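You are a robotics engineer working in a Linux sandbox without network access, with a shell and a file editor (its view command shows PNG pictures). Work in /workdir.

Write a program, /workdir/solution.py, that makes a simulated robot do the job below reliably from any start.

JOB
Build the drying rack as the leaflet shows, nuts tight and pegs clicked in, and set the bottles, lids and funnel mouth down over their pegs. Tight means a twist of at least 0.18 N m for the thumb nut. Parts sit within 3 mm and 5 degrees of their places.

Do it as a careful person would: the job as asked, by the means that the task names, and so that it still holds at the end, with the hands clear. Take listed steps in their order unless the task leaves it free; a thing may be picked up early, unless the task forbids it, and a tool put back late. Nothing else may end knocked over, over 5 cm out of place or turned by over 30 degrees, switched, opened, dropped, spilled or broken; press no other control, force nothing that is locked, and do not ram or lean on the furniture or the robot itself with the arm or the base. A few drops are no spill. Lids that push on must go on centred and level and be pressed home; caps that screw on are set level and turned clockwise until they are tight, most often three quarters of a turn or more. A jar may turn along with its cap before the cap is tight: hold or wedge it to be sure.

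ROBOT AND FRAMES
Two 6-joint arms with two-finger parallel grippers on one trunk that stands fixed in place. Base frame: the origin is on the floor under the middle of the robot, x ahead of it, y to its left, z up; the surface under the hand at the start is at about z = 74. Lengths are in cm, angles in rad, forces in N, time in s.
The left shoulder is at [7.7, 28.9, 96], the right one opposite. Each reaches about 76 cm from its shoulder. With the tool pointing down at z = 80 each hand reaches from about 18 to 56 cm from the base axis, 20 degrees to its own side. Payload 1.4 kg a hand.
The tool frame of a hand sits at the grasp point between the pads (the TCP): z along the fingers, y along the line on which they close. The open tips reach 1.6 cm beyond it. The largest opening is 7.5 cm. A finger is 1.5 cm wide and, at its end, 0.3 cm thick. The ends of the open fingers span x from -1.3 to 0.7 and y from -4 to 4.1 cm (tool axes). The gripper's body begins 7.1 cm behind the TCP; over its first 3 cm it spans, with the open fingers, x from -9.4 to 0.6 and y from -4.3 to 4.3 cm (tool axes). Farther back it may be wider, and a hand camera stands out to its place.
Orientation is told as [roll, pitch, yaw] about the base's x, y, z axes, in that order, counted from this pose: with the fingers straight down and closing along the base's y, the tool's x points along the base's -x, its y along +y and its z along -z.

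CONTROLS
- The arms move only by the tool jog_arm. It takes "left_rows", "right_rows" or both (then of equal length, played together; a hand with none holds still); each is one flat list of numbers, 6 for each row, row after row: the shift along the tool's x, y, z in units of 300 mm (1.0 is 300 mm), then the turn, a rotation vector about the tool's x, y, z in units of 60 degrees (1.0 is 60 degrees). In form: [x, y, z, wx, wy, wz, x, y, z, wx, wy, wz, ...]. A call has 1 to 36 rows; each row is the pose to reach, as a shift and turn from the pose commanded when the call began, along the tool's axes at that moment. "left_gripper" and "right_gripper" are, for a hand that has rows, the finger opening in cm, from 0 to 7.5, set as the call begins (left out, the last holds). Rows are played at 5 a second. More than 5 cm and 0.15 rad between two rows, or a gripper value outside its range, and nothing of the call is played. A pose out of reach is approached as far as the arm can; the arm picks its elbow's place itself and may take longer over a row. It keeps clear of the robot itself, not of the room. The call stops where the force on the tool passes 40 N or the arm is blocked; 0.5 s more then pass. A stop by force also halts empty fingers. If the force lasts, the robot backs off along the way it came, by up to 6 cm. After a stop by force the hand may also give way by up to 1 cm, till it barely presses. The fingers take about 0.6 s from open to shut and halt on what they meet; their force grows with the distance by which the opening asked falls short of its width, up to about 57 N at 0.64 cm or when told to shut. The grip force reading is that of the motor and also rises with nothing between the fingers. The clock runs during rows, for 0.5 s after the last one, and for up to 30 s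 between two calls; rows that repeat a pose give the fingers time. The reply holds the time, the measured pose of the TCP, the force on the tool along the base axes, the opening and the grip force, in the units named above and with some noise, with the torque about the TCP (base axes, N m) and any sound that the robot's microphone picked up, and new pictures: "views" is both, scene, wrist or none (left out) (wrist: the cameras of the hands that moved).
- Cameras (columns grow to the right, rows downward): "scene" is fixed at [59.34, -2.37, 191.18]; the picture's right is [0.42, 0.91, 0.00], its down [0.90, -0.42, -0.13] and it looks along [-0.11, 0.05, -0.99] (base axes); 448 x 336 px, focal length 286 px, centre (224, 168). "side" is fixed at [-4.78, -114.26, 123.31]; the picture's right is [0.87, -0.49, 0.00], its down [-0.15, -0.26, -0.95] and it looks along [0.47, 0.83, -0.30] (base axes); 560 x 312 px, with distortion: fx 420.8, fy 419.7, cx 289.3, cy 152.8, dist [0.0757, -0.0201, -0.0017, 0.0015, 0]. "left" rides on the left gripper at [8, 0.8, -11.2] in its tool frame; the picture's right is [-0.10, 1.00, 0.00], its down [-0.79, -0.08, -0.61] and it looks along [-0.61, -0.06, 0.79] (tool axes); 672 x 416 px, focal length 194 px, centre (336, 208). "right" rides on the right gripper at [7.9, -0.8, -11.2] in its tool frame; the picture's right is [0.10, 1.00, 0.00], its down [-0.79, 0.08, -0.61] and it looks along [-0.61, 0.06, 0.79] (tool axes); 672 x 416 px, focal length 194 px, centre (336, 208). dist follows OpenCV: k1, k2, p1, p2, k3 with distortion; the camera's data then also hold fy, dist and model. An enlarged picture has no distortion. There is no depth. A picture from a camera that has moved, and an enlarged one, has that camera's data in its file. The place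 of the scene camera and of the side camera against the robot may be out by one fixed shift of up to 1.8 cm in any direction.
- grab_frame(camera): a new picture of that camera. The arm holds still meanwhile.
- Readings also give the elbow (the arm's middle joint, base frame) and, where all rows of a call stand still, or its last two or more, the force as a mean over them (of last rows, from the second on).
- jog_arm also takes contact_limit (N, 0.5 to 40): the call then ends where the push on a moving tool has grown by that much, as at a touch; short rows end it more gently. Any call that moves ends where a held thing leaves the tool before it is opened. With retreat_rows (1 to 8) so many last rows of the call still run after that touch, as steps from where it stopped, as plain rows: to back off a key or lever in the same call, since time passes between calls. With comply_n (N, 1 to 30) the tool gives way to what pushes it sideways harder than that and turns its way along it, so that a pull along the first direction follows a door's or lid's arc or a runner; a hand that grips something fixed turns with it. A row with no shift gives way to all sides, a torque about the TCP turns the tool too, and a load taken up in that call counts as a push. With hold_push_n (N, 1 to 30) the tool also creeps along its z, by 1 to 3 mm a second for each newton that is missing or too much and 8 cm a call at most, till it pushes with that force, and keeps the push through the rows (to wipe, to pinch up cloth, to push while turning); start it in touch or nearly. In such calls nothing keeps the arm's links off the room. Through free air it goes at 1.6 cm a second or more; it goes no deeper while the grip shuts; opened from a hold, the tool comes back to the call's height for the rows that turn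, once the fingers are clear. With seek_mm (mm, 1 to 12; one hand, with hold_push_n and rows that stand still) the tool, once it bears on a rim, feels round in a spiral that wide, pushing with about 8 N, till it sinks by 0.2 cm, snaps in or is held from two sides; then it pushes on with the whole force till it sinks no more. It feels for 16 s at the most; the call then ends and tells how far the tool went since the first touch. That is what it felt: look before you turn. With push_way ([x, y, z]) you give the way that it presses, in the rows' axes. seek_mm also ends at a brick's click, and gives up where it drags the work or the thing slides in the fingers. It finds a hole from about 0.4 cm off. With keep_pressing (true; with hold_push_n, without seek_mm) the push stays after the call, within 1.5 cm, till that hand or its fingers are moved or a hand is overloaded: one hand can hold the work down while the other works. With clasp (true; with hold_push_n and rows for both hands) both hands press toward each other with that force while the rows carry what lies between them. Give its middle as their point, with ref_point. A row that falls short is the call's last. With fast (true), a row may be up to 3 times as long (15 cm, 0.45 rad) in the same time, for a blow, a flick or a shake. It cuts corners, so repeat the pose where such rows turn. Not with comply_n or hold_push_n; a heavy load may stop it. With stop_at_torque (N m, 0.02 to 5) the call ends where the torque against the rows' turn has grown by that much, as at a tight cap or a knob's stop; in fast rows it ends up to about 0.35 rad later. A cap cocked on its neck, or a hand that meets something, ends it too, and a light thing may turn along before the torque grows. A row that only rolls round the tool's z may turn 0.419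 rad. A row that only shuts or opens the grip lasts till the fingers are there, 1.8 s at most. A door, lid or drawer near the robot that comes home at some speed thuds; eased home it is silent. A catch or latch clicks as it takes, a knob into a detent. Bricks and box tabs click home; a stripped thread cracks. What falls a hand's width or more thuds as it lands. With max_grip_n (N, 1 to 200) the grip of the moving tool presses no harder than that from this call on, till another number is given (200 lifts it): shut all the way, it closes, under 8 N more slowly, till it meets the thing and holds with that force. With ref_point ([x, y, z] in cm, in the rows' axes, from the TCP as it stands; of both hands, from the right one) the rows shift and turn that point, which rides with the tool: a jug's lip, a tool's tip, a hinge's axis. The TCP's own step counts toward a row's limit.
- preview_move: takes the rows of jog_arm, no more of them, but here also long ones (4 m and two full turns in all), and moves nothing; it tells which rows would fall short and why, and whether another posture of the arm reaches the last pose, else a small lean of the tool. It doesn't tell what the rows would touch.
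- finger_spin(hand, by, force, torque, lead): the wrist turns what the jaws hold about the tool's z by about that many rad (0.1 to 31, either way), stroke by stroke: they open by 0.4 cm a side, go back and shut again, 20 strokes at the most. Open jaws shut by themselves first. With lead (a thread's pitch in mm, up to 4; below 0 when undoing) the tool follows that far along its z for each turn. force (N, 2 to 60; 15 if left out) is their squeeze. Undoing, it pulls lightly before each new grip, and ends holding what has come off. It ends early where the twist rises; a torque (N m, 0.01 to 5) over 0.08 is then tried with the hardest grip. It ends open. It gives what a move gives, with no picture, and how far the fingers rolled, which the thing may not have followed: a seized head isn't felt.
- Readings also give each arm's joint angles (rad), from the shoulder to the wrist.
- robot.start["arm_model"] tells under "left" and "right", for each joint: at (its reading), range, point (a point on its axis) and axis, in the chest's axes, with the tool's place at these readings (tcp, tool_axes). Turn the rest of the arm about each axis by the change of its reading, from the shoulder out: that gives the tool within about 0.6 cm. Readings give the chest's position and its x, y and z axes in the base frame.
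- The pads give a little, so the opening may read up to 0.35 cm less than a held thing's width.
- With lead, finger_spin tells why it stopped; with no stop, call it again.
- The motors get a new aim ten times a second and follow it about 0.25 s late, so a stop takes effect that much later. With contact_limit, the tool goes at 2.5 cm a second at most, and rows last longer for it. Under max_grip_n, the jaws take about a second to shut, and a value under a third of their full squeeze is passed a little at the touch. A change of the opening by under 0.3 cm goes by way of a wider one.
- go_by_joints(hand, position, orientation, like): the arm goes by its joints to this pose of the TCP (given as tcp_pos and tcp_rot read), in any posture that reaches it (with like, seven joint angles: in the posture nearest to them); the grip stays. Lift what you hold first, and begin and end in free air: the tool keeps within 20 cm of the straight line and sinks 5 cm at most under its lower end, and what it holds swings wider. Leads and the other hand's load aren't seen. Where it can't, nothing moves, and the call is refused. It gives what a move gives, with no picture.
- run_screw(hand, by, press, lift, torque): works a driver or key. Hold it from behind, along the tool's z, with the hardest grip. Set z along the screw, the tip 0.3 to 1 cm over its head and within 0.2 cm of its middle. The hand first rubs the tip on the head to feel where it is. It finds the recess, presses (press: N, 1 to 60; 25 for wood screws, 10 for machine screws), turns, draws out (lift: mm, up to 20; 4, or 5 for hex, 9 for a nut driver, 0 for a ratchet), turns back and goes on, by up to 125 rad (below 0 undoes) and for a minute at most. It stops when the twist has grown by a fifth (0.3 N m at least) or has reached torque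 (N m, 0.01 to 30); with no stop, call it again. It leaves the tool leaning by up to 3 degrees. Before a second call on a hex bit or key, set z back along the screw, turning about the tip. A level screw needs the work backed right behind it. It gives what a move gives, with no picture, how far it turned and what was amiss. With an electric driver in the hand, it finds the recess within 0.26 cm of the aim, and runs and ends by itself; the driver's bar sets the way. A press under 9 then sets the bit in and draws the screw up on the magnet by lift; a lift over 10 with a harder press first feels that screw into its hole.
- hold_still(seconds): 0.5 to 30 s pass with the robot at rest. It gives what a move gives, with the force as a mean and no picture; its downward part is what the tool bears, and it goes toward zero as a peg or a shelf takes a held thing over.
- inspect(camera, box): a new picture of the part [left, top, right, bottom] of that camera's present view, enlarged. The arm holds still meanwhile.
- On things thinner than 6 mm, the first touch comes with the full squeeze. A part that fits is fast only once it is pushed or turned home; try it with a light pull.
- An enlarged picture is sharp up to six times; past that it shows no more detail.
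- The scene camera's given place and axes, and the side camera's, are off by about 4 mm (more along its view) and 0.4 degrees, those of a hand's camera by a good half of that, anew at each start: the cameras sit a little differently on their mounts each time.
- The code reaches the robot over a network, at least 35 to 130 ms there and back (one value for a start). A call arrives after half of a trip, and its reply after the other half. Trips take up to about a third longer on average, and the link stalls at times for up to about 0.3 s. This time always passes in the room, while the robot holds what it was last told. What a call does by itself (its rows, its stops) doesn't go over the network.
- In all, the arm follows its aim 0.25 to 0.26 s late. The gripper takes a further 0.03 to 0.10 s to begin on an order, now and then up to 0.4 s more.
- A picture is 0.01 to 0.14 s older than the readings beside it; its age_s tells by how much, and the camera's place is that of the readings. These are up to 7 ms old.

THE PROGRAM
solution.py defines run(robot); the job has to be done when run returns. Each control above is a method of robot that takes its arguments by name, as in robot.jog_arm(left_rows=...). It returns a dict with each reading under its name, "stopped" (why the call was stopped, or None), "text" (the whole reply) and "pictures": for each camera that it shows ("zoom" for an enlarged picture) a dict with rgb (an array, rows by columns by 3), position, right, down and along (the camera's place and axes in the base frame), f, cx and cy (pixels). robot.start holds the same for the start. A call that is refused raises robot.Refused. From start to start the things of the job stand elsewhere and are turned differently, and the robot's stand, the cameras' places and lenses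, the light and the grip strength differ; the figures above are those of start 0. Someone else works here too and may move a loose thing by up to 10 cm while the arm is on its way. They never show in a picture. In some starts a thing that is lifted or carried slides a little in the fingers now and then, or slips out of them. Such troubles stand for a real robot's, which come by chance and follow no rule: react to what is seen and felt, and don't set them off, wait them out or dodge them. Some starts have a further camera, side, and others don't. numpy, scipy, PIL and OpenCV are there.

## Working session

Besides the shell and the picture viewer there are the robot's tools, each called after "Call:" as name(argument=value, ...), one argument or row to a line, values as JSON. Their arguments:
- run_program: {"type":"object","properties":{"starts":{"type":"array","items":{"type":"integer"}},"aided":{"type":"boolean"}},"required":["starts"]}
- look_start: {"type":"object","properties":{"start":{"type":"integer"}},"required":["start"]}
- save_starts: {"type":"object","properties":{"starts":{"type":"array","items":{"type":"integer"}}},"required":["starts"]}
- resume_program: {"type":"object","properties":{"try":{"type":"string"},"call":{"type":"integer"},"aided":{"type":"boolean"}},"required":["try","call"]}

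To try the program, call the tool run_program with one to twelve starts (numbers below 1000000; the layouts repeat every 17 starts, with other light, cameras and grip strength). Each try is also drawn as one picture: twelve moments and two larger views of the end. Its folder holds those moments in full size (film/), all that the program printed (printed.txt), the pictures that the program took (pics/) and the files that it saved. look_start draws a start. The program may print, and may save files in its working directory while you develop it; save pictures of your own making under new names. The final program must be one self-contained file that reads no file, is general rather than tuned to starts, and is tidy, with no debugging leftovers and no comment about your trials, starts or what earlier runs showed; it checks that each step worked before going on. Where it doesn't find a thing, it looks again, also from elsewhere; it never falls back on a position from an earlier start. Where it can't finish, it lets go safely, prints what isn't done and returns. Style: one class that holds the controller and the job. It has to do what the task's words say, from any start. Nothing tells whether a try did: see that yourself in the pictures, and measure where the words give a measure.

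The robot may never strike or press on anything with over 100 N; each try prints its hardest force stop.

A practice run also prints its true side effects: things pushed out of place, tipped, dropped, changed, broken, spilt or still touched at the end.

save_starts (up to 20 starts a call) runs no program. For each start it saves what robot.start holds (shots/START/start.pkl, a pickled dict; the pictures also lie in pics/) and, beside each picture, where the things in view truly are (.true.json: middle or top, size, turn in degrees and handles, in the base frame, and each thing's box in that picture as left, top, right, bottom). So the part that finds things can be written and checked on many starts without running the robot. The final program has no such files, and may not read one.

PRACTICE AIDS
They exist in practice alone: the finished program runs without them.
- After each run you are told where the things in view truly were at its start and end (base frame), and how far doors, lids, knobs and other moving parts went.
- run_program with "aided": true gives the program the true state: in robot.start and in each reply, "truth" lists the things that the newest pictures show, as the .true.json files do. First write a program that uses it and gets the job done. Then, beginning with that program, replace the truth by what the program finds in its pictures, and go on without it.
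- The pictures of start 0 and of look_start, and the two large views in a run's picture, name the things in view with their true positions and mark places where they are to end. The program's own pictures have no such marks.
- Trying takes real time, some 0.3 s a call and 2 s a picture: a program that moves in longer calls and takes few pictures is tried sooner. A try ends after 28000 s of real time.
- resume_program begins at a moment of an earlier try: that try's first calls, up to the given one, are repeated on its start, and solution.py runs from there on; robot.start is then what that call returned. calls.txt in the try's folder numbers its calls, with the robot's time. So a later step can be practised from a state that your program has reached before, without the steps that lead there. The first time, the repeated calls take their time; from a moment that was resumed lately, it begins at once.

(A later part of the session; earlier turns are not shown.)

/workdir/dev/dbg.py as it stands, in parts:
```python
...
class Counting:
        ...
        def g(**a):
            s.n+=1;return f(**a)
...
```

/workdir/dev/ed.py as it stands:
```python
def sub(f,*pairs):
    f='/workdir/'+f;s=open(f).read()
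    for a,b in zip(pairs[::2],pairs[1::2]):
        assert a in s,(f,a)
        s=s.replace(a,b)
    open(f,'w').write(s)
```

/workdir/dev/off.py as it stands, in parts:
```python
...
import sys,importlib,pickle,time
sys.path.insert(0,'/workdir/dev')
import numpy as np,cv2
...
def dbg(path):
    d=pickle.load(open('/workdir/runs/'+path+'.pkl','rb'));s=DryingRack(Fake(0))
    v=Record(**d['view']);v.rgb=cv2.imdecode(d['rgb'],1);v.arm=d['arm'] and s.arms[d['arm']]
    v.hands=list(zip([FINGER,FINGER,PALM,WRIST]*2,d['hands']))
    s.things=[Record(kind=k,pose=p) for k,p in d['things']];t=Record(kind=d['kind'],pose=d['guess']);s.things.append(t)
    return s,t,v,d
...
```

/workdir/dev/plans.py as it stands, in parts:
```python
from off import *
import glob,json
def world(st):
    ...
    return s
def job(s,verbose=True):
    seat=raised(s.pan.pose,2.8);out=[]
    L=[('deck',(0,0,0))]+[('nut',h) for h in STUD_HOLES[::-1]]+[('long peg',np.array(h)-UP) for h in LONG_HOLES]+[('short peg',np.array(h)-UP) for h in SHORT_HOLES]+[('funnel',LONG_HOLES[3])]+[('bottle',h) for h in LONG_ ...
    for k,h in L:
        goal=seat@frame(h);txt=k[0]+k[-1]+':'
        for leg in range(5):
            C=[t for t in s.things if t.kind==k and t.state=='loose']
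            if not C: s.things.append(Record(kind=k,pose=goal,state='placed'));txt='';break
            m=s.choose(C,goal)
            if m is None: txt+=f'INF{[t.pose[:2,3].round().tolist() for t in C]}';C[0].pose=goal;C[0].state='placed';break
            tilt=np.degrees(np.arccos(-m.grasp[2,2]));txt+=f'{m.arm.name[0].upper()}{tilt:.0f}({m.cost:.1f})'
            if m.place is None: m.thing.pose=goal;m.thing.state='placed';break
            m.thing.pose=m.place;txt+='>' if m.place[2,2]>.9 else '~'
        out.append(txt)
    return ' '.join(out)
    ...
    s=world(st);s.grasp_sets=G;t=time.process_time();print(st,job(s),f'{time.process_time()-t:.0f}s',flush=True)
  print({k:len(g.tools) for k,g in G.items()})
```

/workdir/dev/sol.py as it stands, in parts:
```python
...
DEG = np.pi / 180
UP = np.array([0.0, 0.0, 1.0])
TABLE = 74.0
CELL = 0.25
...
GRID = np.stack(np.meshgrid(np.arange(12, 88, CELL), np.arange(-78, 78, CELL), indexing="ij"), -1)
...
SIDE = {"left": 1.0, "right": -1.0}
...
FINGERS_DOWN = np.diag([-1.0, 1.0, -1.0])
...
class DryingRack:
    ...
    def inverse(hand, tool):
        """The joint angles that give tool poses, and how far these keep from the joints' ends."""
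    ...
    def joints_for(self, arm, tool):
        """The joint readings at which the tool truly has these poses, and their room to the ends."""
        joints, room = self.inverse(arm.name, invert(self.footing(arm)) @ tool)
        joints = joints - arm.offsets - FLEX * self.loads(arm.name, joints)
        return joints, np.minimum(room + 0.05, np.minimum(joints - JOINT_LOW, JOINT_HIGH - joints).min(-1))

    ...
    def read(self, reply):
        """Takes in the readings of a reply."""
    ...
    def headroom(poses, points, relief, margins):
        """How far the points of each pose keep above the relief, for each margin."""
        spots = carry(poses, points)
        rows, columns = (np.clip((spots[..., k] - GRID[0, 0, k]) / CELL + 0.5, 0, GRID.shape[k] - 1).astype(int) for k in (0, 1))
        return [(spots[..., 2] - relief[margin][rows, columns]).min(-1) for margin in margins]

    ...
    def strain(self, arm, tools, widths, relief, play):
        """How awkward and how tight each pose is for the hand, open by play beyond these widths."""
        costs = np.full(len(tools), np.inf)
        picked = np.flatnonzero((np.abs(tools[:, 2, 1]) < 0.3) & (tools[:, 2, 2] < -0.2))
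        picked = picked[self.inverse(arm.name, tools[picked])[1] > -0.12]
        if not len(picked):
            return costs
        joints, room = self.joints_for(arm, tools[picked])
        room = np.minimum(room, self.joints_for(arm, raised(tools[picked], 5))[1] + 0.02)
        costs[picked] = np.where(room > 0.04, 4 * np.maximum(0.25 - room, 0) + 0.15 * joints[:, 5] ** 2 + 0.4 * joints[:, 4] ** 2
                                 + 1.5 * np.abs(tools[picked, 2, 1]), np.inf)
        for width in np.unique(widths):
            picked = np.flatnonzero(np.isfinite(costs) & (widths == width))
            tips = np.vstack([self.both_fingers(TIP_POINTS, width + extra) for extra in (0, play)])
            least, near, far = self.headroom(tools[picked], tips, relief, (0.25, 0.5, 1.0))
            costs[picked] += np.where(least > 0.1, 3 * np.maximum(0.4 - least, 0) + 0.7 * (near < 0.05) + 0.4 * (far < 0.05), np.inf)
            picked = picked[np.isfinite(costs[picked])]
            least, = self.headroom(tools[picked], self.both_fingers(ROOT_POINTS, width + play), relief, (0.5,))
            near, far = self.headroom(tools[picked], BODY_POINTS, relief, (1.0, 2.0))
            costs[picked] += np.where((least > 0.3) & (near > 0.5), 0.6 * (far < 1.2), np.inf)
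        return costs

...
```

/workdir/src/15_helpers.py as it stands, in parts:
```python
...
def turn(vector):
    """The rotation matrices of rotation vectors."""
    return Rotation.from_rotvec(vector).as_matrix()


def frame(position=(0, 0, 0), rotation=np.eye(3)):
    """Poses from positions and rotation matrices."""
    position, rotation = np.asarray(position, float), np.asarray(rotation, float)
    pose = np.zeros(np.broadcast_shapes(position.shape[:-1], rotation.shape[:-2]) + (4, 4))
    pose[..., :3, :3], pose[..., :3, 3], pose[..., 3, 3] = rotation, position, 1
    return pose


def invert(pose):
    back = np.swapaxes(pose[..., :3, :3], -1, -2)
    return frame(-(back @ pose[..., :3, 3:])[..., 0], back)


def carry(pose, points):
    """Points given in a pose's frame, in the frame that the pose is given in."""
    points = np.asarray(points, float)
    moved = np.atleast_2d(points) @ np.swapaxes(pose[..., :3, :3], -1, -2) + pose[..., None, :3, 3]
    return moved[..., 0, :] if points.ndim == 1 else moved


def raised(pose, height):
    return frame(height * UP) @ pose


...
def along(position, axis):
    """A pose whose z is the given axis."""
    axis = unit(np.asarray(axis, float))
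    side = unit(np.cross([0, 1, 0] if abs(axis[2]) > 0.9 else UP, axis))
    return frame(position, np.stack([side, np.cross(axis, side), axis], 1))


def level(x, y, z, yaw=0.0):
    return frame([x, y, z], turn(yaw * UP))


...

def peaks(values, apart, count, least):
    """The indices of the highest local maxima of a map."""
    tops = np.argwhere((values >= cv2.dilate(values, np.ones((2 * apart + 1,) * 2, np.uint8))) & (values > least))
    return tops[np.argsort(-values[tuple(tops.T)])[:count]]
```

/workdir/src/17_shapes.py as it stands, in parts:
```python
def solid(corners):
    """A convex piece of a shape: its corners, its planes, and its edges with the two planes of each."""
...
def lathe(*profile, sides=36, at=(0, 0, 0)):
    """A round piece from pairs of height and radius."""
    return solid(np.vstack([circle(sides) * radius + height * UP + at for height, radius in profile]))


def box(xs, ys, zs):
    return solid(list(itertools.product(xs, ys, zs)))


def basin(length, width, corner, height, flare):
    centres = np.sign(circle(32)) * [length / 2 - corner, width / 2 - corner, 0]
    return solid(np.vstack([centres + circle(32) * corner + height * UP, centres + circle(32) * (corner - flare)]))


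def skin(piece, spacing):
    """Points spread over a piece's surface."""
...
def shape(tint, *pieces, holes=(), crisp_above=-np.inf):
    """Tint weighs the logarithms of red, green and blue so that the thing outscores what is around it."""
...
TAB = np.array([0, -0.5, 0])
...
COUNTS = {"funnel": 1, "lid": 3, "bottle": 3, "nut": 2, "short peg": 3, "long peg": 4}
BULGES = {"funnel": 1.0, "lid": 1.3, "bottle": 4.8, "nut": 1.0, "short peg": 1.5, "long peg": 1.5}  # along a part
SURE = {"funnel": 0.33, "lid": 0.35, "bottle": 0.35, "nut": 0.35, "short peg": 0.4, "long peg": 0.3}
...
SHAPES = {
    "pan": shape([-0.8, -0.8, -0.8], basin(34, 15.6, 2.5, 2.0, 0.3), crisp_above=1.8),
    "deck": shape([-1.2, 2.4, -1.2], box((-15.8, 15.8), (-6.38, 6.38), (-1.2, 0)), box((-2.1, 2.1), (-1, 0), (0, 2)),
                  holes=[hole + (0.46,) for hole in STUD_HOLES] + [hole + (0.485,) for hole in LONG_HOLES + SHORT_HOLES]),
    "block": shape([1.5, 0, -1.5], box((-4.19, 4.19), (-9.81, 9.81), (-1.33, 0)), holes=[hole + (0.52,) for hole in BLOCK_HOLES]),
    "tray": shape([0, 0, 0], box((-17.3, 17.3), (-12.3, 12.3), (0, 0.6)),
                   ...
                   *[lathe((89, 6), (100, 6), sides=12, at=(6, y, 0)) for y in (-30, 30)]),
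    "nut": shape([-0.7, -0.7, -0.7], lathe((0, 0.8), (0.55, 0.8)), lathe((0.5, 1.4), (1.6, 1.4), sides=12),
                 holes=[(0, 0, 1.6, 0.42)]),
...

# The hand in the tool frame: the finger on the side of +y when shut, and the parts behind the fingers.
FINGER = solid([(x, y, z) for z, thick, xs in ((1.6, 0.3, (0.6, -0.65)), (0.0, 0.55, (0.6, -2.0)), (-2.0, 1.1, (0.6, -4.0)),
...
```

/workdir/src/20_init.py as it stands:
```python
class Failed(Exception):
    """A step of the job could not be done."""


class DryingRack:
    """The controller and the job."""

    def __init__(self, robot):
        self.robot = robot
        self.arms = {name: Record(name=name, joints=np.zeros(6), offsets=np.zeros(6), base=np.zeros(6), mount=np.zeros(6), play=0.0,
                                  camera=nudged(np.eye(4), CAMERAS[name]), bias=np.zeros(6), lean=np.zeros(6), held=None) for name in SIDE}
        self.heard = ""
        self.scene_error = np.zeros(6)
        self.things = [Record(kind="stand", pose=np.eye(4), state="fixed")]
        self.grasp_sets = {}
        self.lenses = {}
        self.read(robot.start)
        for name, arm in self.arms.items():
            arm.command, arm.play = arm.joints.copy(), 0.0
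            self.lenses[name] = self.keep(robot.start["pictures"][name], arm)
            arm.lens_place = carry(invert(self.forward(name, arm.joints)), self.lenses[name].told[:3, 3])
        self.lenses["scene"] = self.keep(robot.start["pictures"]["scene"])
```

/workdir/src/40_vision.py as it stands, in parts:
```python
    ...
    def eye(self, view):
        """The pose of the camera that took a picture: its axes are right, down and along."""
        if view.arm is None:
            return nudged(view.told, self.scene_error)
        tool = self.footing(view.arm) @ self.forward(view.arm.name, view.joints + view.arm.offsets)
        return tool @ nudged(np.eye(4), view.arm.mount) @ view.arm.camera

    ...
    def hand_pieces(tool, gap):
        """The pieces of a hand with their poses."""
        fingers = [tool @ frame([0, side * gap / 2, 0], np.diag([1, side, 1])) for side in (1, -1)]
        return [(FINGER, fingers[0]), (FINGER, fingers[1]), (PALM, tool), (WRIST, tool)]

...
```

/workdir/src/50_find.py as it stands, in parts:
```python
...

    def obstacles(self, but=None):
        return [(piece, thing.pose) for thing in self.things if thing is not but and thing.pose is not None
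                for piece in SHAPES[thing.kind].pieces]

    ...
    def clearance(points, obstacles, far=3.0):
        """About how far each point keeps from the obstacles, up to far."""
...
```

```bash
cd /workdir; for r in 020 021 022 023 024 025; do echo "== $r $(grep -c . runs/${r}_start13/out.txt)"; done; sed -n '/^def begin(robot): return resume/,$p' runs/025_start13/solution.py;  sed -n '/^def begin(robot): return resume/,$p' runs/023_start13/solution.py; tail -15 runs/025_start13/out.txt | cut -c1-260
```

```text
== 020 33
== 021 33
== 022 22
== 023 40
== 024 70
== 025 32
[391s c1 #20] 170 2.67 lag6 0.774 Mz 0.06 at [-0.44  0.59  0.3   0.95  0.69  0.9 ] []
[392s c1 #21] 180 2.67 lag6 0.715 Mz 0.09 at [-0.37  0.63  0.28  0.87  0.26  0.93] []
[394s c1 #22] 190 2.67 lag6 1.356 Mz 0.13 at [-0.25  0.66  0.28  1.    0.04  1.55] []
[395s c1 #23] 200 2.67 lag6 2.002 Mz 0.21 at [-0.18  0.64  0.3   0.92 -0.03  2.15] []
[396s c1 #25]   (52) deck deck score 0.74 75 moved [-0.23  0.39 -0.02 -0.16 -0.11  0.13]
[396s c1 #25] [44.65 -2.67 76.81] -89.651
[407s c1 #30] 2.61 58.5 [ 0.05 -0.13  0.26 -0.09 -0.09 -0.  ]
[408s c1 #31] 10 2.61 lag6 1.73 Mz 0.38 at [-0.04 -0.16  0.26 -0.58  0.41  1.53] []
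[410s c1 #32] 20 2.61 lag6 2.919 Mz 0.55 at [-0.12 -0.15  0.26 -0.82  0.62  2.88] []
[411s c1 #33] 30 2.61 lag6 3.985 Mz 0.72 at [-0.19 -0.11  0.26 -1.26  0.94  4.23] []
[412s c1 #34] 40 2.61 lag6 5.043 Mz 0.87 at [-0.27 -0.08  0.26 -1.33  1.2   5.46] []
[414s c1 #35] 50 2.62 lag6 6.049 Mz 0.99 at [-0.33  0.07  0.26 -1.13  1.13  6.75] []
[415s c1 #37]   (53) deck deck score 0.64 44 moved [-0.03  0.06  0.01 -0.06  0.57 -0.64]
[415s c1 #37] [44.85 -3.   76.83] -90.417
[417s c1 #38] END
```

```bash
cd /workdir; for r in 024 025; do echo == $r; awk '/^def resume/{f=1} f' runs/${r}_start13/solution.py | tail -n +6; done; head -30 runs/024_start13/out.txt | cut -c1-200; tail -5 runs/024_start13/calls.txt | cut -c1-300; tail -12 runs/029_start13/out.txt | cut -c1-250
```

```text
== 024
== 025
[176s c1 #5]   (28) deck deck score 0.64 147 moved [ 0.43 -0.13  0.15 -0.05 -0.01 -0.73]
[176s c1 #5]   (29) nut nut score 0.48 84 moved [ 0.14 -0.11  0.06 -0.04 -0.23 -1.47]
[176s c1 #5] h 0.601 deck [44.62 -3.15 76.94] -90.557 nut [-0.11  0.02  0.6 ] 28.879
[178s c1 #8]   (30) deck deck score 0.66 129 moved [ 0.03  0.09 -0.12 -0.17 -0.06  0.05]
[178s c1 #8]   (31) nut nut score 0.47 84 moved [-0.06  0.1  -0.05 -0.02 -0.18 -1.5 ]
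[178s c1 #8] h 0.632 deck [44.65 -3.06 76.81] -90.505 nut [-0.11  0.01  0.63] 28.852
[189s c2 #12] 0 (2.75, 14.1) 2.74 lag6 0.737 M [ 0.01 -0.16  0.06] F [ 2.7  1.8 -0.9] at [-0.23  0.39 -0.46  0.48  0.3   1.07] 
[197s c2 #17]   (32) deck deck score 0.67 123 moved [ 0.03  0.01 -0.01  0.06 -0.13  0.07]
[197s c2 #17]   (33) nut nut score 0.4 84 moved [-0.05  0.01 -0.08 -0.07 -0.18 11.09]
[197s c2 #17] h 0.577 deck [44.68 -3.05 76.8 ] -90.432 nut [-0.1   0.    0.58] 11.504
[197s c2 #17] SAVED s0 call 17
[208s c2 #22] 1 (2.58, 16.0) 2.55 lag6 0.952 M [-0.03 -0.29  0.03] F [3.6 1.2 3.5] at [-0.17  0.29  0.02  0.5   0.42  1.14] 
[216s c2 #27]   (34) deck deck score 0.69 131 moved [ 0.05 -0.01  0.03  0.07  0.01  0.08]
[216s c2 #27]   (35) nut nut score 0.41 84 moved [ -0.03   0.01  -0.06  -0.09  -0.06 -10.35]
[216s c2 #27] h 0.497 deck [44.73 -3.06 76.84] -90.348 nut [-0.1   0.01  0.5 ] 19.955
[216s c2 #27] SAVED s1 call 27
[227s c3 #32] 2 (2.71, 15.0) 2.69 lag6 0.57 M [ 0.02 -0.12  0.11] F [-1.2  0.4  2.5] at [-0.19  0.4   0.11  0.45  0.35  0.67] 
[236s c3 #37]   (36) deck deck score 0.67 120 moved [ 0.04 -0.01 -0.02 -0.04  0.01  0.13]
[236s c3 #37]   (37) nut nut score 0.42 84 moved [-0.01  0.01 -0.07 -0.09 -0.07  2.14]
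[236s c3 #37] h 0.439 deck [44.77 -3.07 76.82] -90.218 nut [-0.08  0.02  0.44] 2.507
[236s c3 #37] SAVED s2 call 37
[247s c3 #42] 3 (2.68, 13.5) 2.67 lag6 0.841 M [-0.03 -0.01  0.05] F [-1.8  1.1  2.6] at [-0.19  0.39  0.02  0.46  0.18  0.78] 
[255s c3 #47]   (38) deck deck score 0.68 116 moved [ 0.01  0.03  0.04  0.06 -0.08  0.15]
[255s c3 #47]   (39) nut nut score 0.41 84 moved [-0.03  0.05 -0.04 -0.06 -0.13 11.42]
[255s c3 #47] h 0.378 deck [44.78 -3.04 76.86] -90.067 nut [-0.07  0.02  0.38] 11.835
[255s c3 #47] SAVED s3 call 47
[264s c3 #50] 4 (2.66, 14.5) 2.57 lag6 0.821 M [-0.01 -0.13  0.05] F [1.3 1.4 1.3] at [-0.24  0.49 -0.11  0.64  0.38  1.09] 
[273s c4 #55]   (40) deck deck score 0.7 111 moved [-0.   -0.01 -0.04 -0.12  0.05  0.05]
[273s c4 #55]   (41) nut nut score 0.4 84 moved [-0.06  0.01 -0.07 -0.04 -0.08  1.82]
[273s c4 #55] h 0.318 deck [44.77 -3.05 76.82] -90.02 nut [-0.07  0.02  0.32] 2.182
281 397.1 s jog_arm
282 403.9 s jog_arm
283 405.0 s jog_arm
284 405.1 s grab_frame
285 405.1 s inspect
[240s c8 #59] 4 [ 0.07  0.03  0.46  0.29 -0.2   0.05] [ 0.1 -0.4  8.3] []
[241s c8 #60] 8 [ 0.1   0.04  0.15  0.23 -0.3   0.02] [-0.4 -0.8 10.5] []
[242s c8 #61] 12 [ 0.17  0.05  0.1   0.01 -0.3  -0.03] [-3.7 -2.9 13.1] []
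[243s c8 #62] 16 [ 0.22  0.14  0.19  0.24 -0.43  0.05] [ 2.3  0.3 13.2] []
[244s c8 #63] 20 [ 0.28  0.13  0.25  0.22 -0.6   0.03] [-1.7 -0.5 18.5] []
[245s c8 #64] 24 [ 0.34  0.14  0.34  0.23 -0.7   0.04] [-0.5 -1.1 22.2] []
[246s c8 #65] 28 [ 0.21  0.08  0.28  0.15 -0.52  0.13] [-0.5 -1.6 25.8] []
[248s c8 #67]   (27) gauge short peg score 0.7 43 moved [ 0.04 -0.01  0.02 -0.1  -1.06  0.03]
[251s c9 #71]   (28) rack deck score 0.44 190 moved [-0.06  0.04  0.08 -0.16 -0.52 -0.24]
[251s c9 #71]   (29) check short peg score 0.63 72 moved [ 0.04  0.02 -0.06  0.39 -0.22  0.16]
[251s c9 #71] SAVED s call 71
[251s c9 #71] END
```

```bash
cd /workdir; for r in 024; do echo == $r; awk '/^def begin\(robot\): return start\(robot\)/{f=1} f' runs/${r}_start13/solution.py | tail -n +2; done; tail -42 runs/024_start13/solution.py | cut -c1-240;  grep -n -i "heard" runs/*/out.txt | head -5 | cut -c1-300
```

```text
== 024
def begin(robot): return start(robot,'/workdir/runs/023_start13/state_tapped.pkl')
D=[1,1,1,57,57,57]
def steps(s):
    a=s.arms['right'];nut=a.held
    s.release(a,1.5)
    place=frame(STUD_HOLES[0]);h=.7
    def T(psi,dz=0): 
        return frame(c+UP*(h+2.05+dz),turn(psi*UP)@FINGERS_DOWN)
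    c=carry(s.deck.pose,STUD_HOLES[0])
    az=np.arctan2(c[1]+30,c[0]-6);A,B=az+100*DEG,az-100*DEG
    s.slide(a,T(A,4),grip=4.5,rest=3)
    def see():
        nonlocal c,h
        nut.pose=level(*(c+h*UP),yaw_of(nut.pose))
        V=[s.look(a),s.close_up(a,nut,2.0)];d=s.sight_deck(V);c=carry(d,STUD_HOLES[0])
        F=[s.locate(nut,level(*(c+h*UP),y*DEG),spread(.05,.01,.2,.09),V[1:],5,.015,.5) for y in (0,10,20)];f=max(F,key=lambda f:f.score)
        s.show(V[1],nut,f,'nut');h=f.pose[2,3]-c[2];s.deck.pose=d
        s.log('h',h,'deck',d[:3,3],np.degrees(yaw_of(d)),'nut',f.pose[:3,3]-c,np.degrees(yaw_of(f.pose))%30)
    see()
    s.slide(a,T(A),grip=3.9,rest=1);see()
    for k in range(12):
        s.settle(a,T(A),.12,2)
        s.fingers(a,0,max_grip_n=15);g=a.gap,s.reply['right_grip_force']
        path=s.joints_for(a,np.array([T(p) for p in np.linspace(A,B,25)[1:]]))[0]
        s.follow(a,path,push=([0,0,1],3,3))
        s.log(k,g,a.gap,'lag6',np.degrees(a.command-a.joints)[5],'M',a.moment,'F',a.force,'at',difference(s.tool(a),T(B))*D,s.heard[s.heard.find('sound'):][:80] if 'sound' in s.heard else '')
        s.fingers(a,3.9)
        s.follow(a,s.joints_for(a,np.array([T(p) for p in np.linspace(B,A,25)[1:]]))[0],rest=1)
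        see();s.save(f's{k}')
        if h<.06 and abs(lastH-h)<.02: break
        lastH=h
        for n,a in s.arms.items():
            if not hasattr(a,'lens_place'):
                S=pickle.load(open('/workdir/shots/13/start.pkl','rb'));a.lens_place=carry(invert(frame(S[n+'_tcp_pos'],Rotation.from_euler("xyz",S[n+"_tcp_rot"]).as_matrix()@FINGERS_DOWN)),S['pictures'][n]['position'])
    else: s=Dev(robot)
    s.out=open('out.txt','w');return s
def run(robot):
    s=None
    try: s=begin(robot);steps(s)
    except Exception: traceback.print_exc(file=s.out if s else sys.stdout)
    if s: s.log('END');s.out.close()
def begin(robot): return start(robot)
def begin(robot): return start(robot,'/workdir/runs/023_start13/state_tapped.pkl')
D=[1,1,1,57,57,57]
def steps(s):
    a=s.arms['right'];nut=a.held
    s.release(a,1.5)
    place=frame(STUD_HOLES[0]);h=.7
    def T(psi,dz=0): 
        return frame(c+UP*(h+2.05+dz),turn(psi*UP)@FINGERS_DOWN)
    c=carry(s.deck.pose,STUD_HOLES[0])
    az=np.arctan2(c[1]+30,c[0]-6);A,B=az+100*DEG,az-100*DEG
    s.slide(a,T(A,4),grip=4.5,rest=3)
    def see():
        nonlocal c,h
        nut.pose=level(*(c+h*UP),yaw_of(nut.pose))
        V=[s.look(a),s.close_up(a,nut,2.0)];d=s.sight_deck(V);c=carry(d,STUD_HOLES[0])
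        F=[s.locate(nut,level(*(c+h*UP),y*DEG),spread(.05,.01,.2,.09),V[1:],5,.015,.5) for y in (0,10,20)];f=max(F,key=lambda f:f.score)
        s.show(V[1],nut,f,'nut');h=f.pose[2,3]-c[2];s.deck.pose=d
        s.log('h',h,'deck',d[:3,3],np.degrees(yaw_of(d)),'nut',f.pose[:3,3]-c,np.degrees(yaw_of(f.pose))%30)
    see()
    s.slide(a,T(A),grip=3.9,rest=1);see()
    for k in range(12):
        s.settle(a,T(A),.12,2)
        s.fingers(a,0,max_grip_n=15);g=a.gap,s.reply['right_grip_force']
        path=s.joints_for(a,np.array([T(p) for p in np.linspace(A,B,25)[1:]]))[0]
        s.follow(a,path,push=([0,0,1],3,3))
        s.log(k,g,a.gap,'lag6',np.degrees(a.command-a.joints)[5],'M',a.moment,'F',a.force,'at',difference(s.tool(a),T(B))*D,s.heard[s.heard.find('sound'):][:80] if 'sound' in s.heard else '')
        s.fingers(a,3.9)
        s.follow(a,s.joints_for(a,np.array([T(p) for p in np.linspace(B,A,25)[1:]]))[0],rest=1)
        see();s.save(f's{k}')
        if h<.06 and abs(lastH-h)<.02: break
        lastH=h
runs/030_start13/out.txt:5:[236s c2 #10] 9 raw [ 0.01 -0.04 -0.12 -0.04 -0.16  0.02] cor [ 0.14  0.04  0.06  0.1  -0.39  0.02] seen [ 0.09  0.04 -0.08] [-1.9 -0.6 10.2] ['heard: snap']
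```

```bash
cd /workdir; cat > /tmp/e1.py <<'EOF'
import sys; sys.path.insert(0,'/workdir/dev')
from ed import sub
f='/workdir/src/17_shapes.py'; s=open(f).read()
s=s[:s.index('# The hand in the tool frame')]+'''# The hand in the tool frame. The profile of a finger is its thickness and its back edge along z.
PROFILE = ((1.6, 0.26, -0.62), (0.9, 0.39, -1.2), (0.0, 0.55, -1.97), (-1.0, 0.8, -2.85), (-2.2, 1.2, -4.2),
           (-3.5, 1.7, -6.2), (-4.6, 2.2, -8.6), (-5.4, 2.4, -9.6), (-7.0, 2.4, -9.6))
FINGER = [solid([(x, y, z) for z, thick, back in part for x in (0.52, back) for y in (0, thick)])
          for part in (PROFILE[:5], PROFILE[4:])]
PALM = box((-9.6, 0.6), (-4.3, 4.3), (-8.3, -7.0))
WRIST = lathe((-19, 3.2), (-8.3, 2.9), sides=12, at=(-4.4, 0, 0))
TIP_POINTS, ROOT_POINTS = (np.array([(x, y, z) for z, thick, back in part for y in (0, thick)
                                     for x in np.linspace(0.52, back, 2 + int(-back * density))])
                           for part, density in ((PROFILE[:4], 1.3), (PROFILE[4:], 0.5)))
CAMERA_POINTS = np.array([(x, y, z) for y in (-1.9, 0, 1.9) for x, z in
                          ((9.8, -12.1), (8.8, -10.9), (8.6, -13.2), (7.4, -11.7), (5, -11.6), (2.5, -11.6), (0, -11.6))])
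BODY_POINTS = np.vstack([skin(PALM, 2.2), skin(WRIST, 2.6), CAMERA_POINTS])

# Where a part may be pinched: from and to which height, and its radius there.
BANDS = {"deck": [(0.1, 2.0, 0.5)], "nut": [(0.5, 1.6, 1.37)], "long peg": [(2.3, 6.4, 0.43), (1.0, 1.9, 0.95)],
         "short peg": [(2.2, 3.05, 0.42), (1.0, 1.9, 0.95)], "bottle": [(2.2, 8.6, 2.12)], "funnel": [(3.9, 6.5, 0.57)],
         "lid": [(0.0, 2.5, 1.77)]}
PAD_SPOTS = ((-0.25, 0, 0.2), (-0.1, 0, 0.7), (-0.05, 0, 1.1), (0.2, 0, 1.3), (-0.3, 0, 1.3))  # where a pinch is centred
TILTS = np.r_[np.arange(-180, -60, 15), np.arange(-60, 46, 7.5), 49, 52, 55, np.arange(60, 180, 15)] * DEG  # against a part
LEANS = {"funnel": 19 * DEG, "long peg": 6.5 * DEG}  # of a lying part's axis
COVERS = {"bottle": 5.75, "funnel": 5.75, "lid": 2.3}  # the height of the peg that a part goes over
'''
open(f,'w').write(s)
sub('src/17_shapes.py',
 '''basin(34, 15.6, 2.5, 2.0, 0.3), crisp_above=1.8),''',
 '''basin(34, 15.6, 2.5, 2.0, 0.3), crisp_above=1.8),
    "stud": shape([0, 0, 0], lathe((2.0, 0.4), (4.0, 0.4), sides=8)),''',
 '''lathe((0.5, 1.4), (1.6, 1.4), sides=12)''','''lathe((0.5, 1.385), (1.6, 1.385))''')
sub('src/20_init.py','''class Failed(Exception):
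    """A step of the job could not be done."""
''','''class Failed(Exception):
    """A step of the job could not be done."""


class Mishap(Exception):
    """Something went otherwise than planned, and is worth another try."""
''')
sub('src/40_vision.py','''        return [(FINGER, fingers[0]), (FINGER, fingers[1]), (PALM, tool), (WRIST, tool)]''',
 '''        return list(itertools.product(FINGER, fingers)) + [(PALM, tool), (WRIST, tool)]''')
sub('dev/off.py','''v.hands=list(zip([FINGER,FINGER,PALM,WRIST]*2,d['hands']))''','''v.hands=list(zip([FINGER[0],FINGER[0],FINGER[1],FINGER[1],PALM,WRIST]*2,d['hands']))''')
EOF
python3 /tmp/e1.py; cat > src/60_plan.py <<'EOF'
    # ------------------------------------------------------------------ planning

    def relief(self, thing=None, *places):
        """The height on the grid of all but a thing and the pegs that it covers, widened by several margins."""
        heights, left_out = np.full(GRID.shape[:2], TABLE, np.float32), [thing]
        if thing is not None and thing.kind in COVERS:
            left_out += [peg for place in places for peg in self.things
                         if "peg" in peg.kind and np.linalg.norm(peg.pose[:2, 3] - place[:2, 3]) < 1.5]
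        for piece, pose in self.obstacles(*left_out):
            corners = (carry(pose, piece.corners)[:, :2] - GRID[0, 0]) / CELL
            (a, b), (c, d) = np.maximum(corners.min(0), 0).astype(int), np.maximum(corners.max(0) + 2, 1).astype(int)
            normals = piece.planes[:, :3] @ pose[:3, :3].T
            slants = np.where(np.abs(normals[:, 2]) < 1e-6, 1e-6, normals[:, 2])
            levels = (normals @ pose[:3, 3] - piece.planes[:, 3] + 0.02 - GRID[a:c, b:d] @ normals[:, :2].T) / slants
            top, bottom = np.where(slants > 0, levels, 999).min(-1), np.where(slants < 0, levels, 0).max(-1)
            heights[a:c, b:d] = np.maximum(heights[a:c, b:d], np.where(top > bottom, top - 0.02, 0))
        return {margin: cv2.dilate(heights, disc(margin)) for margin in (0, 0.25, 0.5, 1.0, 2.0)}

    @staticmethod
    def headroom(poses, points, relief, margins):
        """How far the points of each pose keep above the relief, for each margin."""
        spots = carry(poses, points)
        rows, columns = (np.clip((spots[..., k] - GRID[0, 0, k]) / CELL + 0.5, 0, GRID.shape[k] - 1).astype(int) for k in (0, 1))
        return [(spots[..., 2] - relief[margin][rows, columns]).min(-1) for margin in margins]

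    @staticmethod
    def both_fingers(points, gap):
        return np.vstack([(points + [0, gap / 2, 0]) * [1, side, 1] for side in (1, -1)])

    def grasps(self, kind):
        """The ways to pinch a part: the tool's pose in its frame, the width, the tilt and the drawbacks."""
        if kind not in self.grasp_sets:
            found, pieces = [], [(piece, np.eye(4)) for piece in SHAPES[kind].pieces]
            levels, _, backs = np.array(PROFILE[3::-1]).T
            for (low, high, radius), spot, tilt in itertools.product(BANDS[kind], PAD_SPOTS, TILTS):
                rotation = turn([0, -tilt, 0]) @ FINGERS_DOWN
                for height in np.linspace(low + 0.35, high - 0.25, 2 + int((high - low) / 1.3)):
                    x, _, z = (np.linspace(low - height, high - height, 80)[:, None] * rotation[2] + spot).T
                    contact = (high - low) * ((x < 0.52) & (z < 1.6) & (z > -1) & (x > np.interp(z, levels, backs))).mean()
                    tool = frame(height * UP - rotation @ spot, rotation)
                    tool = frame(TAB) @ tool if kind == "deck" else tool
                    fingers = carry(tool, self.both_fingers(np.vstack([TIP_POINTS, ROOT_POINTS]), 2 * radius + 0.2))
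                    if (contact > 0.45 and self.clearance(fingers, pieces).min() > 0
                            and self.clearance(carry(tool, BODY_POINTS), pieces).min() > 0.8):
                        cost = 1.5 * max(0, 1.4 - contact) + 0.5 * spot[2] ** 2 + 0.12 * abs(height - BULGES[kind])
                        found.append((tool, 2 * radius, tilt, cost))
                        if kind == "deck":
                            found.append((level(*2 * TAB, np.pi) @ tool, 2 * radius, tilt, cost))
            self.grasp_sets[kind] = [np.array(column) for column in zip(*found)]
        return self.grasp_sets[kind]

    def strain(self, arm, tools, widths, relief, play, rise):
        """How awkward and how tight each pose is for the hand, open by play beyond these widths."""
        costs = np.full(len(tools), np.inf)
        picked = np.flatnonzero((np.abs(tools[:, 2, 1]) < 0.3) & (tools[:, 2, 2] < -0.2))
        picked = picked[self.inverse(arm.name, tools[picked])[1] > -0.12] if len(picked) else picked
        if not len(picked):
            return costs
        joints, room = self.joints_for(arm, tools[picked])
        room = np.minimum(room, self.joints_for(arm, raised(tools[picked], rise))[1] + 0.02)
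        costs[picked] = np.where(room > 0.015, 4 * np.maximum(0.25 - room, 0) + 50 * np.maximum(0.06 - room, 0)
                                 + 0.15 * joints[:, 5] ** 2 + 0.4 * joints[:, 4] ** 2 + 1.5 * np.abs(tools[picked, 2, 1])
                                 + 0.4 * (1 + tools[picked, 2, 2]), np.inf)
        for width in np.unique(widths):
            picked = np.flatnonzero(np.isfinite(costs) & (widths == width))
            near, far = self.headroom(tools[picked], BODY_POINTS, relief, (1.0, 2.0))
            costs[picked] += np.where(near > 0.15, 3 * np.maximum(0.7 - near, 0) + 0.6 * (far < 1.2), np.inf)
            picked = picked[np.isfinite(costs[picked])]
            tips = np.vstack([self.both_fingers(TIP_POINTS, width + extra) for extra in (0, play)])
            least, near, far = self.headroom(tools[picked], tips, relief, (0.25, 0.5, 1.0))
            roots, = self.headroom(tools[picked], self.both_fingers(ROOT_POINTS, width + play), relief, (0.5,))
            costs[picked] += np.where((least > 0) & (roots > 0.2), 3 * np.maximum(0.45 - least, 0) + 10 * np.maximum(0.2 - least, 0)
                                      + 0.7 * (near < 0) + 0.4 * (far < 0), np.inf)
        return costs

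    def stances(self, arm, kind, pose, grasps, widths, relief, play, count=24):
        """The strain of each grasp on a part at a pose, for each spin about its axis, and these poses of the part."""
        if kind == "deck":
            poses = pose[None]
        else:
            poses = along(pose[:3, 3], pose[:3, 2])
            outward = np.arctan2(pose[1, 3] - 30 * SIDE[arm.name], pose[0, 3] - 6) * np.sign(pose[2, 2]) * (abs(pose[2, 2]) > 0.9)
            poses = poses @ frame(rotation=turn((outward + np.arange(count)[:, None] * 2 * np.pi / count) * UP))
        tools = (poses @ grasps[:, None]).reshape(-1, 4, 4)
        costs = self.strain(arm, tools, np.repeat(widths, len(poses)), relief, play, 7.5 if SHAPES[kind].length > 6 else 4.5)
        return costs.reshape(len(grasps), -1), poses

    def resting_places(self, kind, relief, lying):
        """Flat, roomy places where a part may be put down on its way, upright or lying."""
        form, floor, offsets = SHAPES[kind], relief[0], GRID - self.pan.pose[:2, 3]
        foot = disc(1.2 + (max(form.radius, form.length / 2) if lying else form.radius))
        free = (cv2.dilate(floor, foot) - cv2.erode(floor, foot) < 0.05) & (floor < TABLE + 0.7)
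        free &= (np.abs(offsets[..., 0] + 4) < 17) & (GRID[..., 0] > 21) & (np.abs(offsets[..., 1]) < 44)
        room = cv2.distanceTransform((floor < TABLE + 1).astype(np.uint8), cv2.DIST_L2, 3) * CELL
        room = free * (np.minimum(room, 8) - 0.01 * np.abs(offsets[..., 1]))
        poses = []
        for _ in range(10 if lying else 24):
            cell = np.unravel_index(room.argmax(), room.shape)
            if room[cell] > form.radius + 1.5:
                poses += lying_poses(kind, GRID[cell], floor[cell], 8) if lying else [level(*GRID[cell], floor[cell])]
                room[np.linalg.norm(GRID - GRID[cell], axis=-1) < (11 if lying else 6.5)] = 0
        return poses

    def plan(self, thing, goal, effort, holder=None):
        """The best next move of a part toward its goal: how to take it, and where to put it.

        With effort 1 it may be stood somewhere on its way, and with effort 2 also laid down, to be gripped anew.
        """
        kind, arms = thing.kind, list(self.arms.values())
        relief = self.relief(thing, thing.pose, goal)
        grasps, widths, tilts, drawbacks = self.grasps(kind)
        if holder:
            grasps, widths = np.r_[grasps, invert(thing.grip)[None]], np.r_[widths, thing.width]
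            tilts, drawbacks = np.r_[tilts, np.inf], np.r_[drawbacks, 0]

        def strains(pose, play, chosen=slice(None)):
            return np.array([self.stances(arm, kind, pose, grasps[chosen], widths[chosen], relief, play)[0].min(1) for arm in arms])

        if holder:
            starts = np.where(np.outer([arm is holder for arm in arms], tilts == np.inf), 0, np.inf)[None]
        else:
            starts = np.array([strains(thing.pose, WIDE), strains(thing.pose, NARROW) + 1])
        starts, onward = starts + drawbacks, strains(goal, NARROW)
        stops, places = np.zeros(onward.shape, int), [goal]
        if effort and np.isfinite(starts).any() and kind != "deck":
            rankings = [drawbacks, *starts.min(0), *(onward + drawbacks)]
            chosen = np.unique([np.where(tilts == tilt, ranking, np.inf).argmin() for tilt in np.unique(tilts) for ranking in rankings])
            places += [pose for lying in range(effort) for pose in self.resting_places(kind, relief, lying)]
            costs = np.array([onward[:, chosen]] + [strains(pose, WIDE, chosen) + 0.8 * (pose[2, 2] < 0.9) for pose in places[1:]])
            for _ in range(3):
                rests = (costs + drawbacks[chosen] + onward[:, chosen]).min((1, 2)) + REGRIP
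                totals = costs + np.r_[0, rests[1:]][:, None, None]
                onward[:, chosen], stops[:, chosen] = totals.min(0), totals.argmin(0)
        wide, hand, index = np.unravel_index((starts + onward).argmin(), starts.shape)
        move = Record(thing=thing, arm=arms[hand], cost=(starts + onward).min(), width=widths[index], play=(WIDE, NARROW)[wide],
                      grasp=grasps[index], final=stops[hand, index] == 0)
        for name, pose, play in (("start", thing.pose, move.play), ("end", places[stops[hand, index]], NARROW)):
            costs, poses = self.stances(move.arm, kind, pose, grasps[[index]], widths[[index]], relief, play)
            setattr(move, name, poses[costs.argmin()])
        return move

    def choose(self, things, goal, holder=None):
        """The best move of any of these parts, thinking harder while none is good. None if there is no move."""
        for effort, good in enumerate((4.5, 9.0, np.inf)):
            move = min((self.plan(thing, goal, effort, holder) for thing in things), key=lambda move: move.cost)
            if move.cost < good:
                return move
        return None

EOF
cat > /tmp/e2.py <<'EOF'
import sys; sys.path.insert(0,'/workdir/dev')
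from ed import sub
sub('src/15_helpers.py','''def peaks(''','''def disc(radius):
    """A round patch of the grid's cells."""
    return cv2.getStructuringElement(cv2.MORPH_ELLIPSE, (2 * round(radius / CELL) + 1,) * 2)


def peaks(''')
sub('src/17_shapes.py','''COVERS = {''','''WIDE, NARROW = 2.2, 1.0  # how far the fingers open beyond a part's width
REGRIP = 1.5  # the drawback of putting a part down on its way
COVERS = {''','''BULGES = {''','''BULGES = {"deck": 1.0, ''')
open('/workdir/src/17_shapes.py','a').write('''

def lying_poses(kind, place, floor, count):
    """A part lying on a floor with its middle over a place, pointing this many ways, toward the robot first."""
    form, lean, poses = SHAPES[kind], LEANS.get(kind, 0.0), []
    for yaw in np.pi + np.arange(count) * 2 * np.pi / count:
        pose = along([0, 0, 0], turn(yaw * UP) @ [np.cos(lean), 0, -np.sin(lean)])
        pose[:3, 3] = np.r_[place - pose[:2, 2] * form.length / 2, floor - carry(pose, form.corners)[:, 2].min()]
        poses.append(pose)
    return poses
''')
sub('src/50_find.py','''    def obstacles(self, but=None):
        return [(piece, thing.pose) for thing in self.things if thing is not but and thing.pose is not None
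                for piece in SHAPES[thing.kind].pieces]''','''    def obstacles(self, *left_out):
        return [(piece, thing.pose) for thing in self.things if all(thing is not other for other in left_out)
                for piece in SHAPES[thing.kind].pieces]''')
sub('dev/plans.py','''if m.place is None: m.thing.pose=goal;m.thing.state='placed';break
            m.thing.pose=m.place;txt+='>' if m.place[2,2]>.9 else '~\'''','''if m.final: m.thing.pose=goal;m.thing.state='placed';break
            m.thing.pose=m.end;txt+='>' if m.end[2,2]>.9 else '~\'''',
 '''tilt=np.degrees(np.arccos(-m.grasp[2,2]))''','''tilt=np.degrees(np.arctan2(m.grasp[0,2],-m.grasp[2,2]))''',
 '''{k:len(g.tools) for''','''{k:len(g[0]) for''')
EOF
python3 /tmp/e2.py; dev/build.sh; cd dev; cat py; timeout 550 ./py plans.py 0 1 3
```

```text
#!/bin/bash
cd /workdir/dev; OMP_NUM_THREADS=1 OPENBLAS_NUM_THREADS=1 PYTHONPATH=/workdir/dev:$PYTHONPATH python3 "$@"
0 dk:L22(0.4) nt:L38(1.6) nt:R45(1.6) lg:L22(0.4) lg:R49(0.6) lg:R38(0.5) lg:R55(0.7) sg:L0(1.6)   fl:L49(0.8) be:L-45(1.2) be:L52(2.9) be:R-53(3.0) ld:L22(0.2) ld:L22(0.3) ld:L30(0.3) 9s
1 dk:L22(0.3) nt:R52(2.6) nt:R0(2.9) lg:R38(0.5) lg:R22(0.4) lg:R38(0.5) lg:R15(0.5) sg:R45(2.4)   fl:L49(0.8) be:R-38(1.7) be:R-53(2.3)>R30(0.2) be:R-53(1.1) ld:L22(0.2) ld:L30(0.3) ld:L22(0.5) 11s
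3 dk:L15(0.4) nt:R22(4.2)>L0(0.9) nt:R45(1.6) lg:L15(0.4) lg:L22(0.4) lg:R49(0.5) lg:R52(0.6) sg:L0(1.6)   fl:L49(0.8) be:L-45(1.2) be:L-38(2.1) be:L-38(3.7) ld:L15(0.2) ld:L30(0.3) ld:L45(0.5) 10s
{'deck': 296, 'nut': 340, 'long peg': 925, 'short peg': 402, 'funnel': 433, 'bottle': 989, 'lid': 510}
```

```bash
cd /workdir/dev; python3 - <<'EOF'
from ed import sub
sub('dev/plans.py','''            if m.final:''','''            if verbose and k in verbose: print(k,m.arm.name,round(m.cost,1),'grasp',m.grasp[:3,3],*[(p[:3,3],np.degrees(s.joints_for(m.arm,p@m.grasp)[0]).round()) for p in (m.start,m.end)])
            if m.final:''','''def job(s,verbose=True):''','''def job(s,verbose=os.environ.get('V','')):''','import glob,json','import glob,json,os')
EOF
V=bottle ./py plans.py 0 3 | sed 's/array//g'; (./py plans.py 2 4 5 6 7 8 9 >/tmp/a.txt &  ./py plans.py 10 11 12 13 14 15 16 > /tmp/b.txt; wait); cat /tmp/a.txt /tmp/b.txt | grep -v deck
```

```text
bottle left 1.2 grasp [-0.04  0.    5.19] (([ 44.7, -18.1,  76.7]), ([-63.,  69., -41.,  36.,  39., -54.])) (([56.7, 16.3, 76.8]), ([  1.,  69., -40.,  61., -45., -88.]))
bottle left 2.9 grasp [-0.9   0.    6.67] (([ 44.7, -25.7,  76.7]), ([-71.,  80., -53.,  34.,  31., 112.])) (([56.7, 10.1, 76.8]), ([-31.,  44.,  -3.,  12.,  40., -41.]))
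bottle right 3.0 grasp [0.49 0.   6.54] (([ 44.7, -33.3,  76.7]), ([ -7.,  16.,  59., -24.,   4.,  -6.])) (([56.7,  3.9, 76.8]), ([ 19.,  76., -51.,  45.,  50., 114.]))
0 dk:L22(0.4) nt:L38(1.6) nt:R45(1.6) lg:L22(0.4) lg:R49(0.6) lg:R38(0.5) lg:R55(0.7) sg:L0(1.6)   fl:L49(0.8) be:L-45(1.2) be:L52(2.9) be:R-53(3.0) ld:L22(0.2) ld:L22(0.3) ld:L30(0.3) 9s
bottle left 1.2 grasp [-0.04  0.    5.19] (([ 43.3, -11.7,  76.7]), ([-61.,  53.,  -8.,  18.,  38., -51.])) (([56.7, 21.3, 76.8]), ([  7.,  66., -33.,  58., -45., -88.]))
bottle left 2.1 grasp [-0.08  0.    7.5 ] (([ 43.3, -19.3,  76.7]), ([-69.,  67., -32.,  29.,  48., -57.])) (([56.7, 15.1, 76.8]), ([-31.,  52., -16.,  41.,  36., 110.]))
bottle left 3.7 grasp [0.63 0.   8.09] (([ 43.3, -26.9,  76.7]), ([-71.,  75., -49.,  27.,  44., -64.])) (([56.7,  8.9, 76.8]), ([-37.,  56., -24.,  46.,  36., 109.]))
3 dk:L15(0.4) nt:R22(4.2)>L0(0.9) nt:R45(1.6) lg:L15(0.4) lg:L22(0.4) lg:R49(0.5) lg:R52(0.6) sg:L0(1.6)   fl:L49(0.8) be:L-45(1.2) be:L-38(2.1) be:L-38(3.7) ld:L15(0.2) ld:L30(0.3) ld:L45(0.5) 9s
{'deck': 296, 'nut': 340, 'long peg': 925, 'short peg': 402, 'funnel': 433, 'bottle': 989, 'lid': 510}
2 dk:L0(0.3) nt:R45(2.5) nt:R7(1.2) lg:L7(0.3) lg:L15(0.4) lg:R30(0.5) lg:R22(0.7) sg:L22(1.8)   fl:L30(0.7) be:L-45(1.2) be:L60(2.6) be:R-53(2.0) ld:L15(0.2) ld:L30(0.3) ld:L30(0.3) 13s
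4 dk:L0(0.2) nt:R15(1.4) nt:R45(1.5) lg:R15(0.4) lg:R15(0.4) lg:R0(0.4) lg:R-15(0.6) sg:L0(1.6)   fl:R60(0.9) be:R-60(3.0) be:R-105(4.0)~R52(0.4) be:R-105(3.9)~R52(0.5) ld:L15(0.2) ld:L30(0.4) ld:L22(0.4) 22s
5 dk:L0(0.2) nt:R30(1.6) nt:R7(1.6) lg:R22(0.4) lg:R15(0.4) lg:R7(0.3) lg:R0(0.3) sg:R7(1.7)   fl:L22(0.6) be:R-105(3.9)~L75(0.8) be:R-105(3.9)~R52(0.4) be:R-105(3.9)~R52(0.6) ld:L15(0.2) ld:L30(0.3) ld:L-22(0.5) 29s
6 dk:L22(0.4) nt:R55(3.3) nt:R45(1.9) lg:L22(0.4) lg:R49(0.5) lg:R38(0.5) lg:R30(0.5) sg:L0(1.6)   fl:L60(0.9) be:L-45(1.2) be:L52(2.9) be:R-53(3.0) ld:L22(0.2) ld:L22(0.3) ld:L22(0.2) 10s
7 dk:L0(0.2) nt:R30(1.6) nt:R0(0.7) lg:R30(0.5) lg:R22(0.4) lg:R15(0.4) lg:R7(0.3) sg:R22(1.7)   fl:L30(0.7) be:L75(2.3) be:R-105(4.1)~R60(0.6) be:R-105(4.0)~R52(0.7) ld:L15(0.2) ld:L30(0.3) ld:L22(0.3) 20s
8 dk:L30(0.5) nt:R49(1.6) nt:R45(1.6) lg:L22(0.4) lg:R49(0.5) lg:R38(0.5) lg:L49(0.5) sg:L45(2.3)   fl:L49(0.8) be:L55(2.7) be:R-38(2.3)>R45(0.3) be:R-38(1.8) ld:R22(0.2) ld:L22(0.3) ld:L22(0.4) 11s
9 dk:L22(0.4) nt:L0(0.9) nt:R22(1.4) lg:L38(0.5) lg:R49(0.5) lg:L52(0.6) lg:L45(0.7) sg:R38(2.3)   fl:L49(0.8) be:L-45(1.2) be:L52(2.9) be:R-53(3.0) ld:L22(0.2) ld:L22(0.3) ld:L22(0.3) 8s
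10 dk:L22(0.4) nt:R55(2.6) nt:R45(1.6) lg:L22(0.4) lg:R49(0.5) lg:L52(0.6) lg:R30(0.6) sg:R38(2.3)   fl:L38(0.7) be:L-45(1.2) be:L52(2.9) be:R-53(3.0) ld:L22(0.2) ld:L30(0.3) ld:INF[[74.0, 30.0]] 9s
11 dk:L7(0.2) nt:R0(1.0) nt:R15(1.4) lg:R7(0.3) lg:R0(0.3) lg:R0(0.3) lg:R-15(0.5) sg:R0(1.6)   fl:L38(0.7) be:R-53(1.1) be:R-105(4.0)~R52(0.6) be:R-105(4.0)~R52(0.6) ld:L22(0.2) ld:L30(0.5) ld:L-22(0.4) 22s
12 dk:L0(0.2) nt:R49(1.5) nt:R0(0.8) lg:R30(0.5) lg:R22(0.4) lg:R15(0.5) lg:R38(0.5) sg:R15(1.7)   fl:L30(0.7) be:L75(2.3) be:R-105(4.1)~R60(0.6) be:R-105(4.0)~R52(0.7) ld:L15(0.2) ld:R30(0.3) ld:L22(0.3) 19s
13 dk:L7(0.2) nt:R22(1.4) nt:R0(1.3) lg:L7(0.3) lg:R15(0.4) lg:R7(0.3) lg:R-7(0.6) sg:R0(1.7)   fl:L38(0.7) be:R-60(3.8) be:R-105(4.0)~R52(0.5) be:R-105(4.0)~R52(0.6) ld:L15(0.2) ld:L30(0.3) ld:R22(0.2) 20s
14 dk:L7(0.2) nt:R22(1.4) nt:R0(0.7) lg:L7(0.3) lg:R15(0.4) lg:R22(0.4) lg:R30(0.5) sg:R0(1.7)   fl:L49(0.8) be:R-60(3.8) be:R-105(4.0)~R52(0.5) be:R-105(4.0)~R52(0.6) ld:L15(0.2) ld:L22(0.4) ld:L-15(0.5) 19s
15 dk:L-7(0.2) nt:L0(0.7) nt:R49(1.6) lg:L0(0.3) lg:R30(0.5) lg:R-38(1.0) lg:R-7(0.8) sg:L55(2.6)   fl:L52(0.8) be:L75(1.6) be:L75(2.6) be:R-105(4.0)~R52(0.6) ld:L15(0.2) ld:L30(0.3) ld:R22(0.2) 14s
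16 dk:L-7(0.2) nt:R45(1.5) nt:R0(1.1) lg:L0(0.3) lg:L22(0.4) lg:R22(0.4) lg:R15(0.4) sg:R22(1.7)   fl:L49(0.8) be:L75(1.6) be:L75(2.6) be:R-105(4.0)~R52(0.6) ld:L15(0.2) ld:L30(0.3) ld:L-38(0.9) 13s
```

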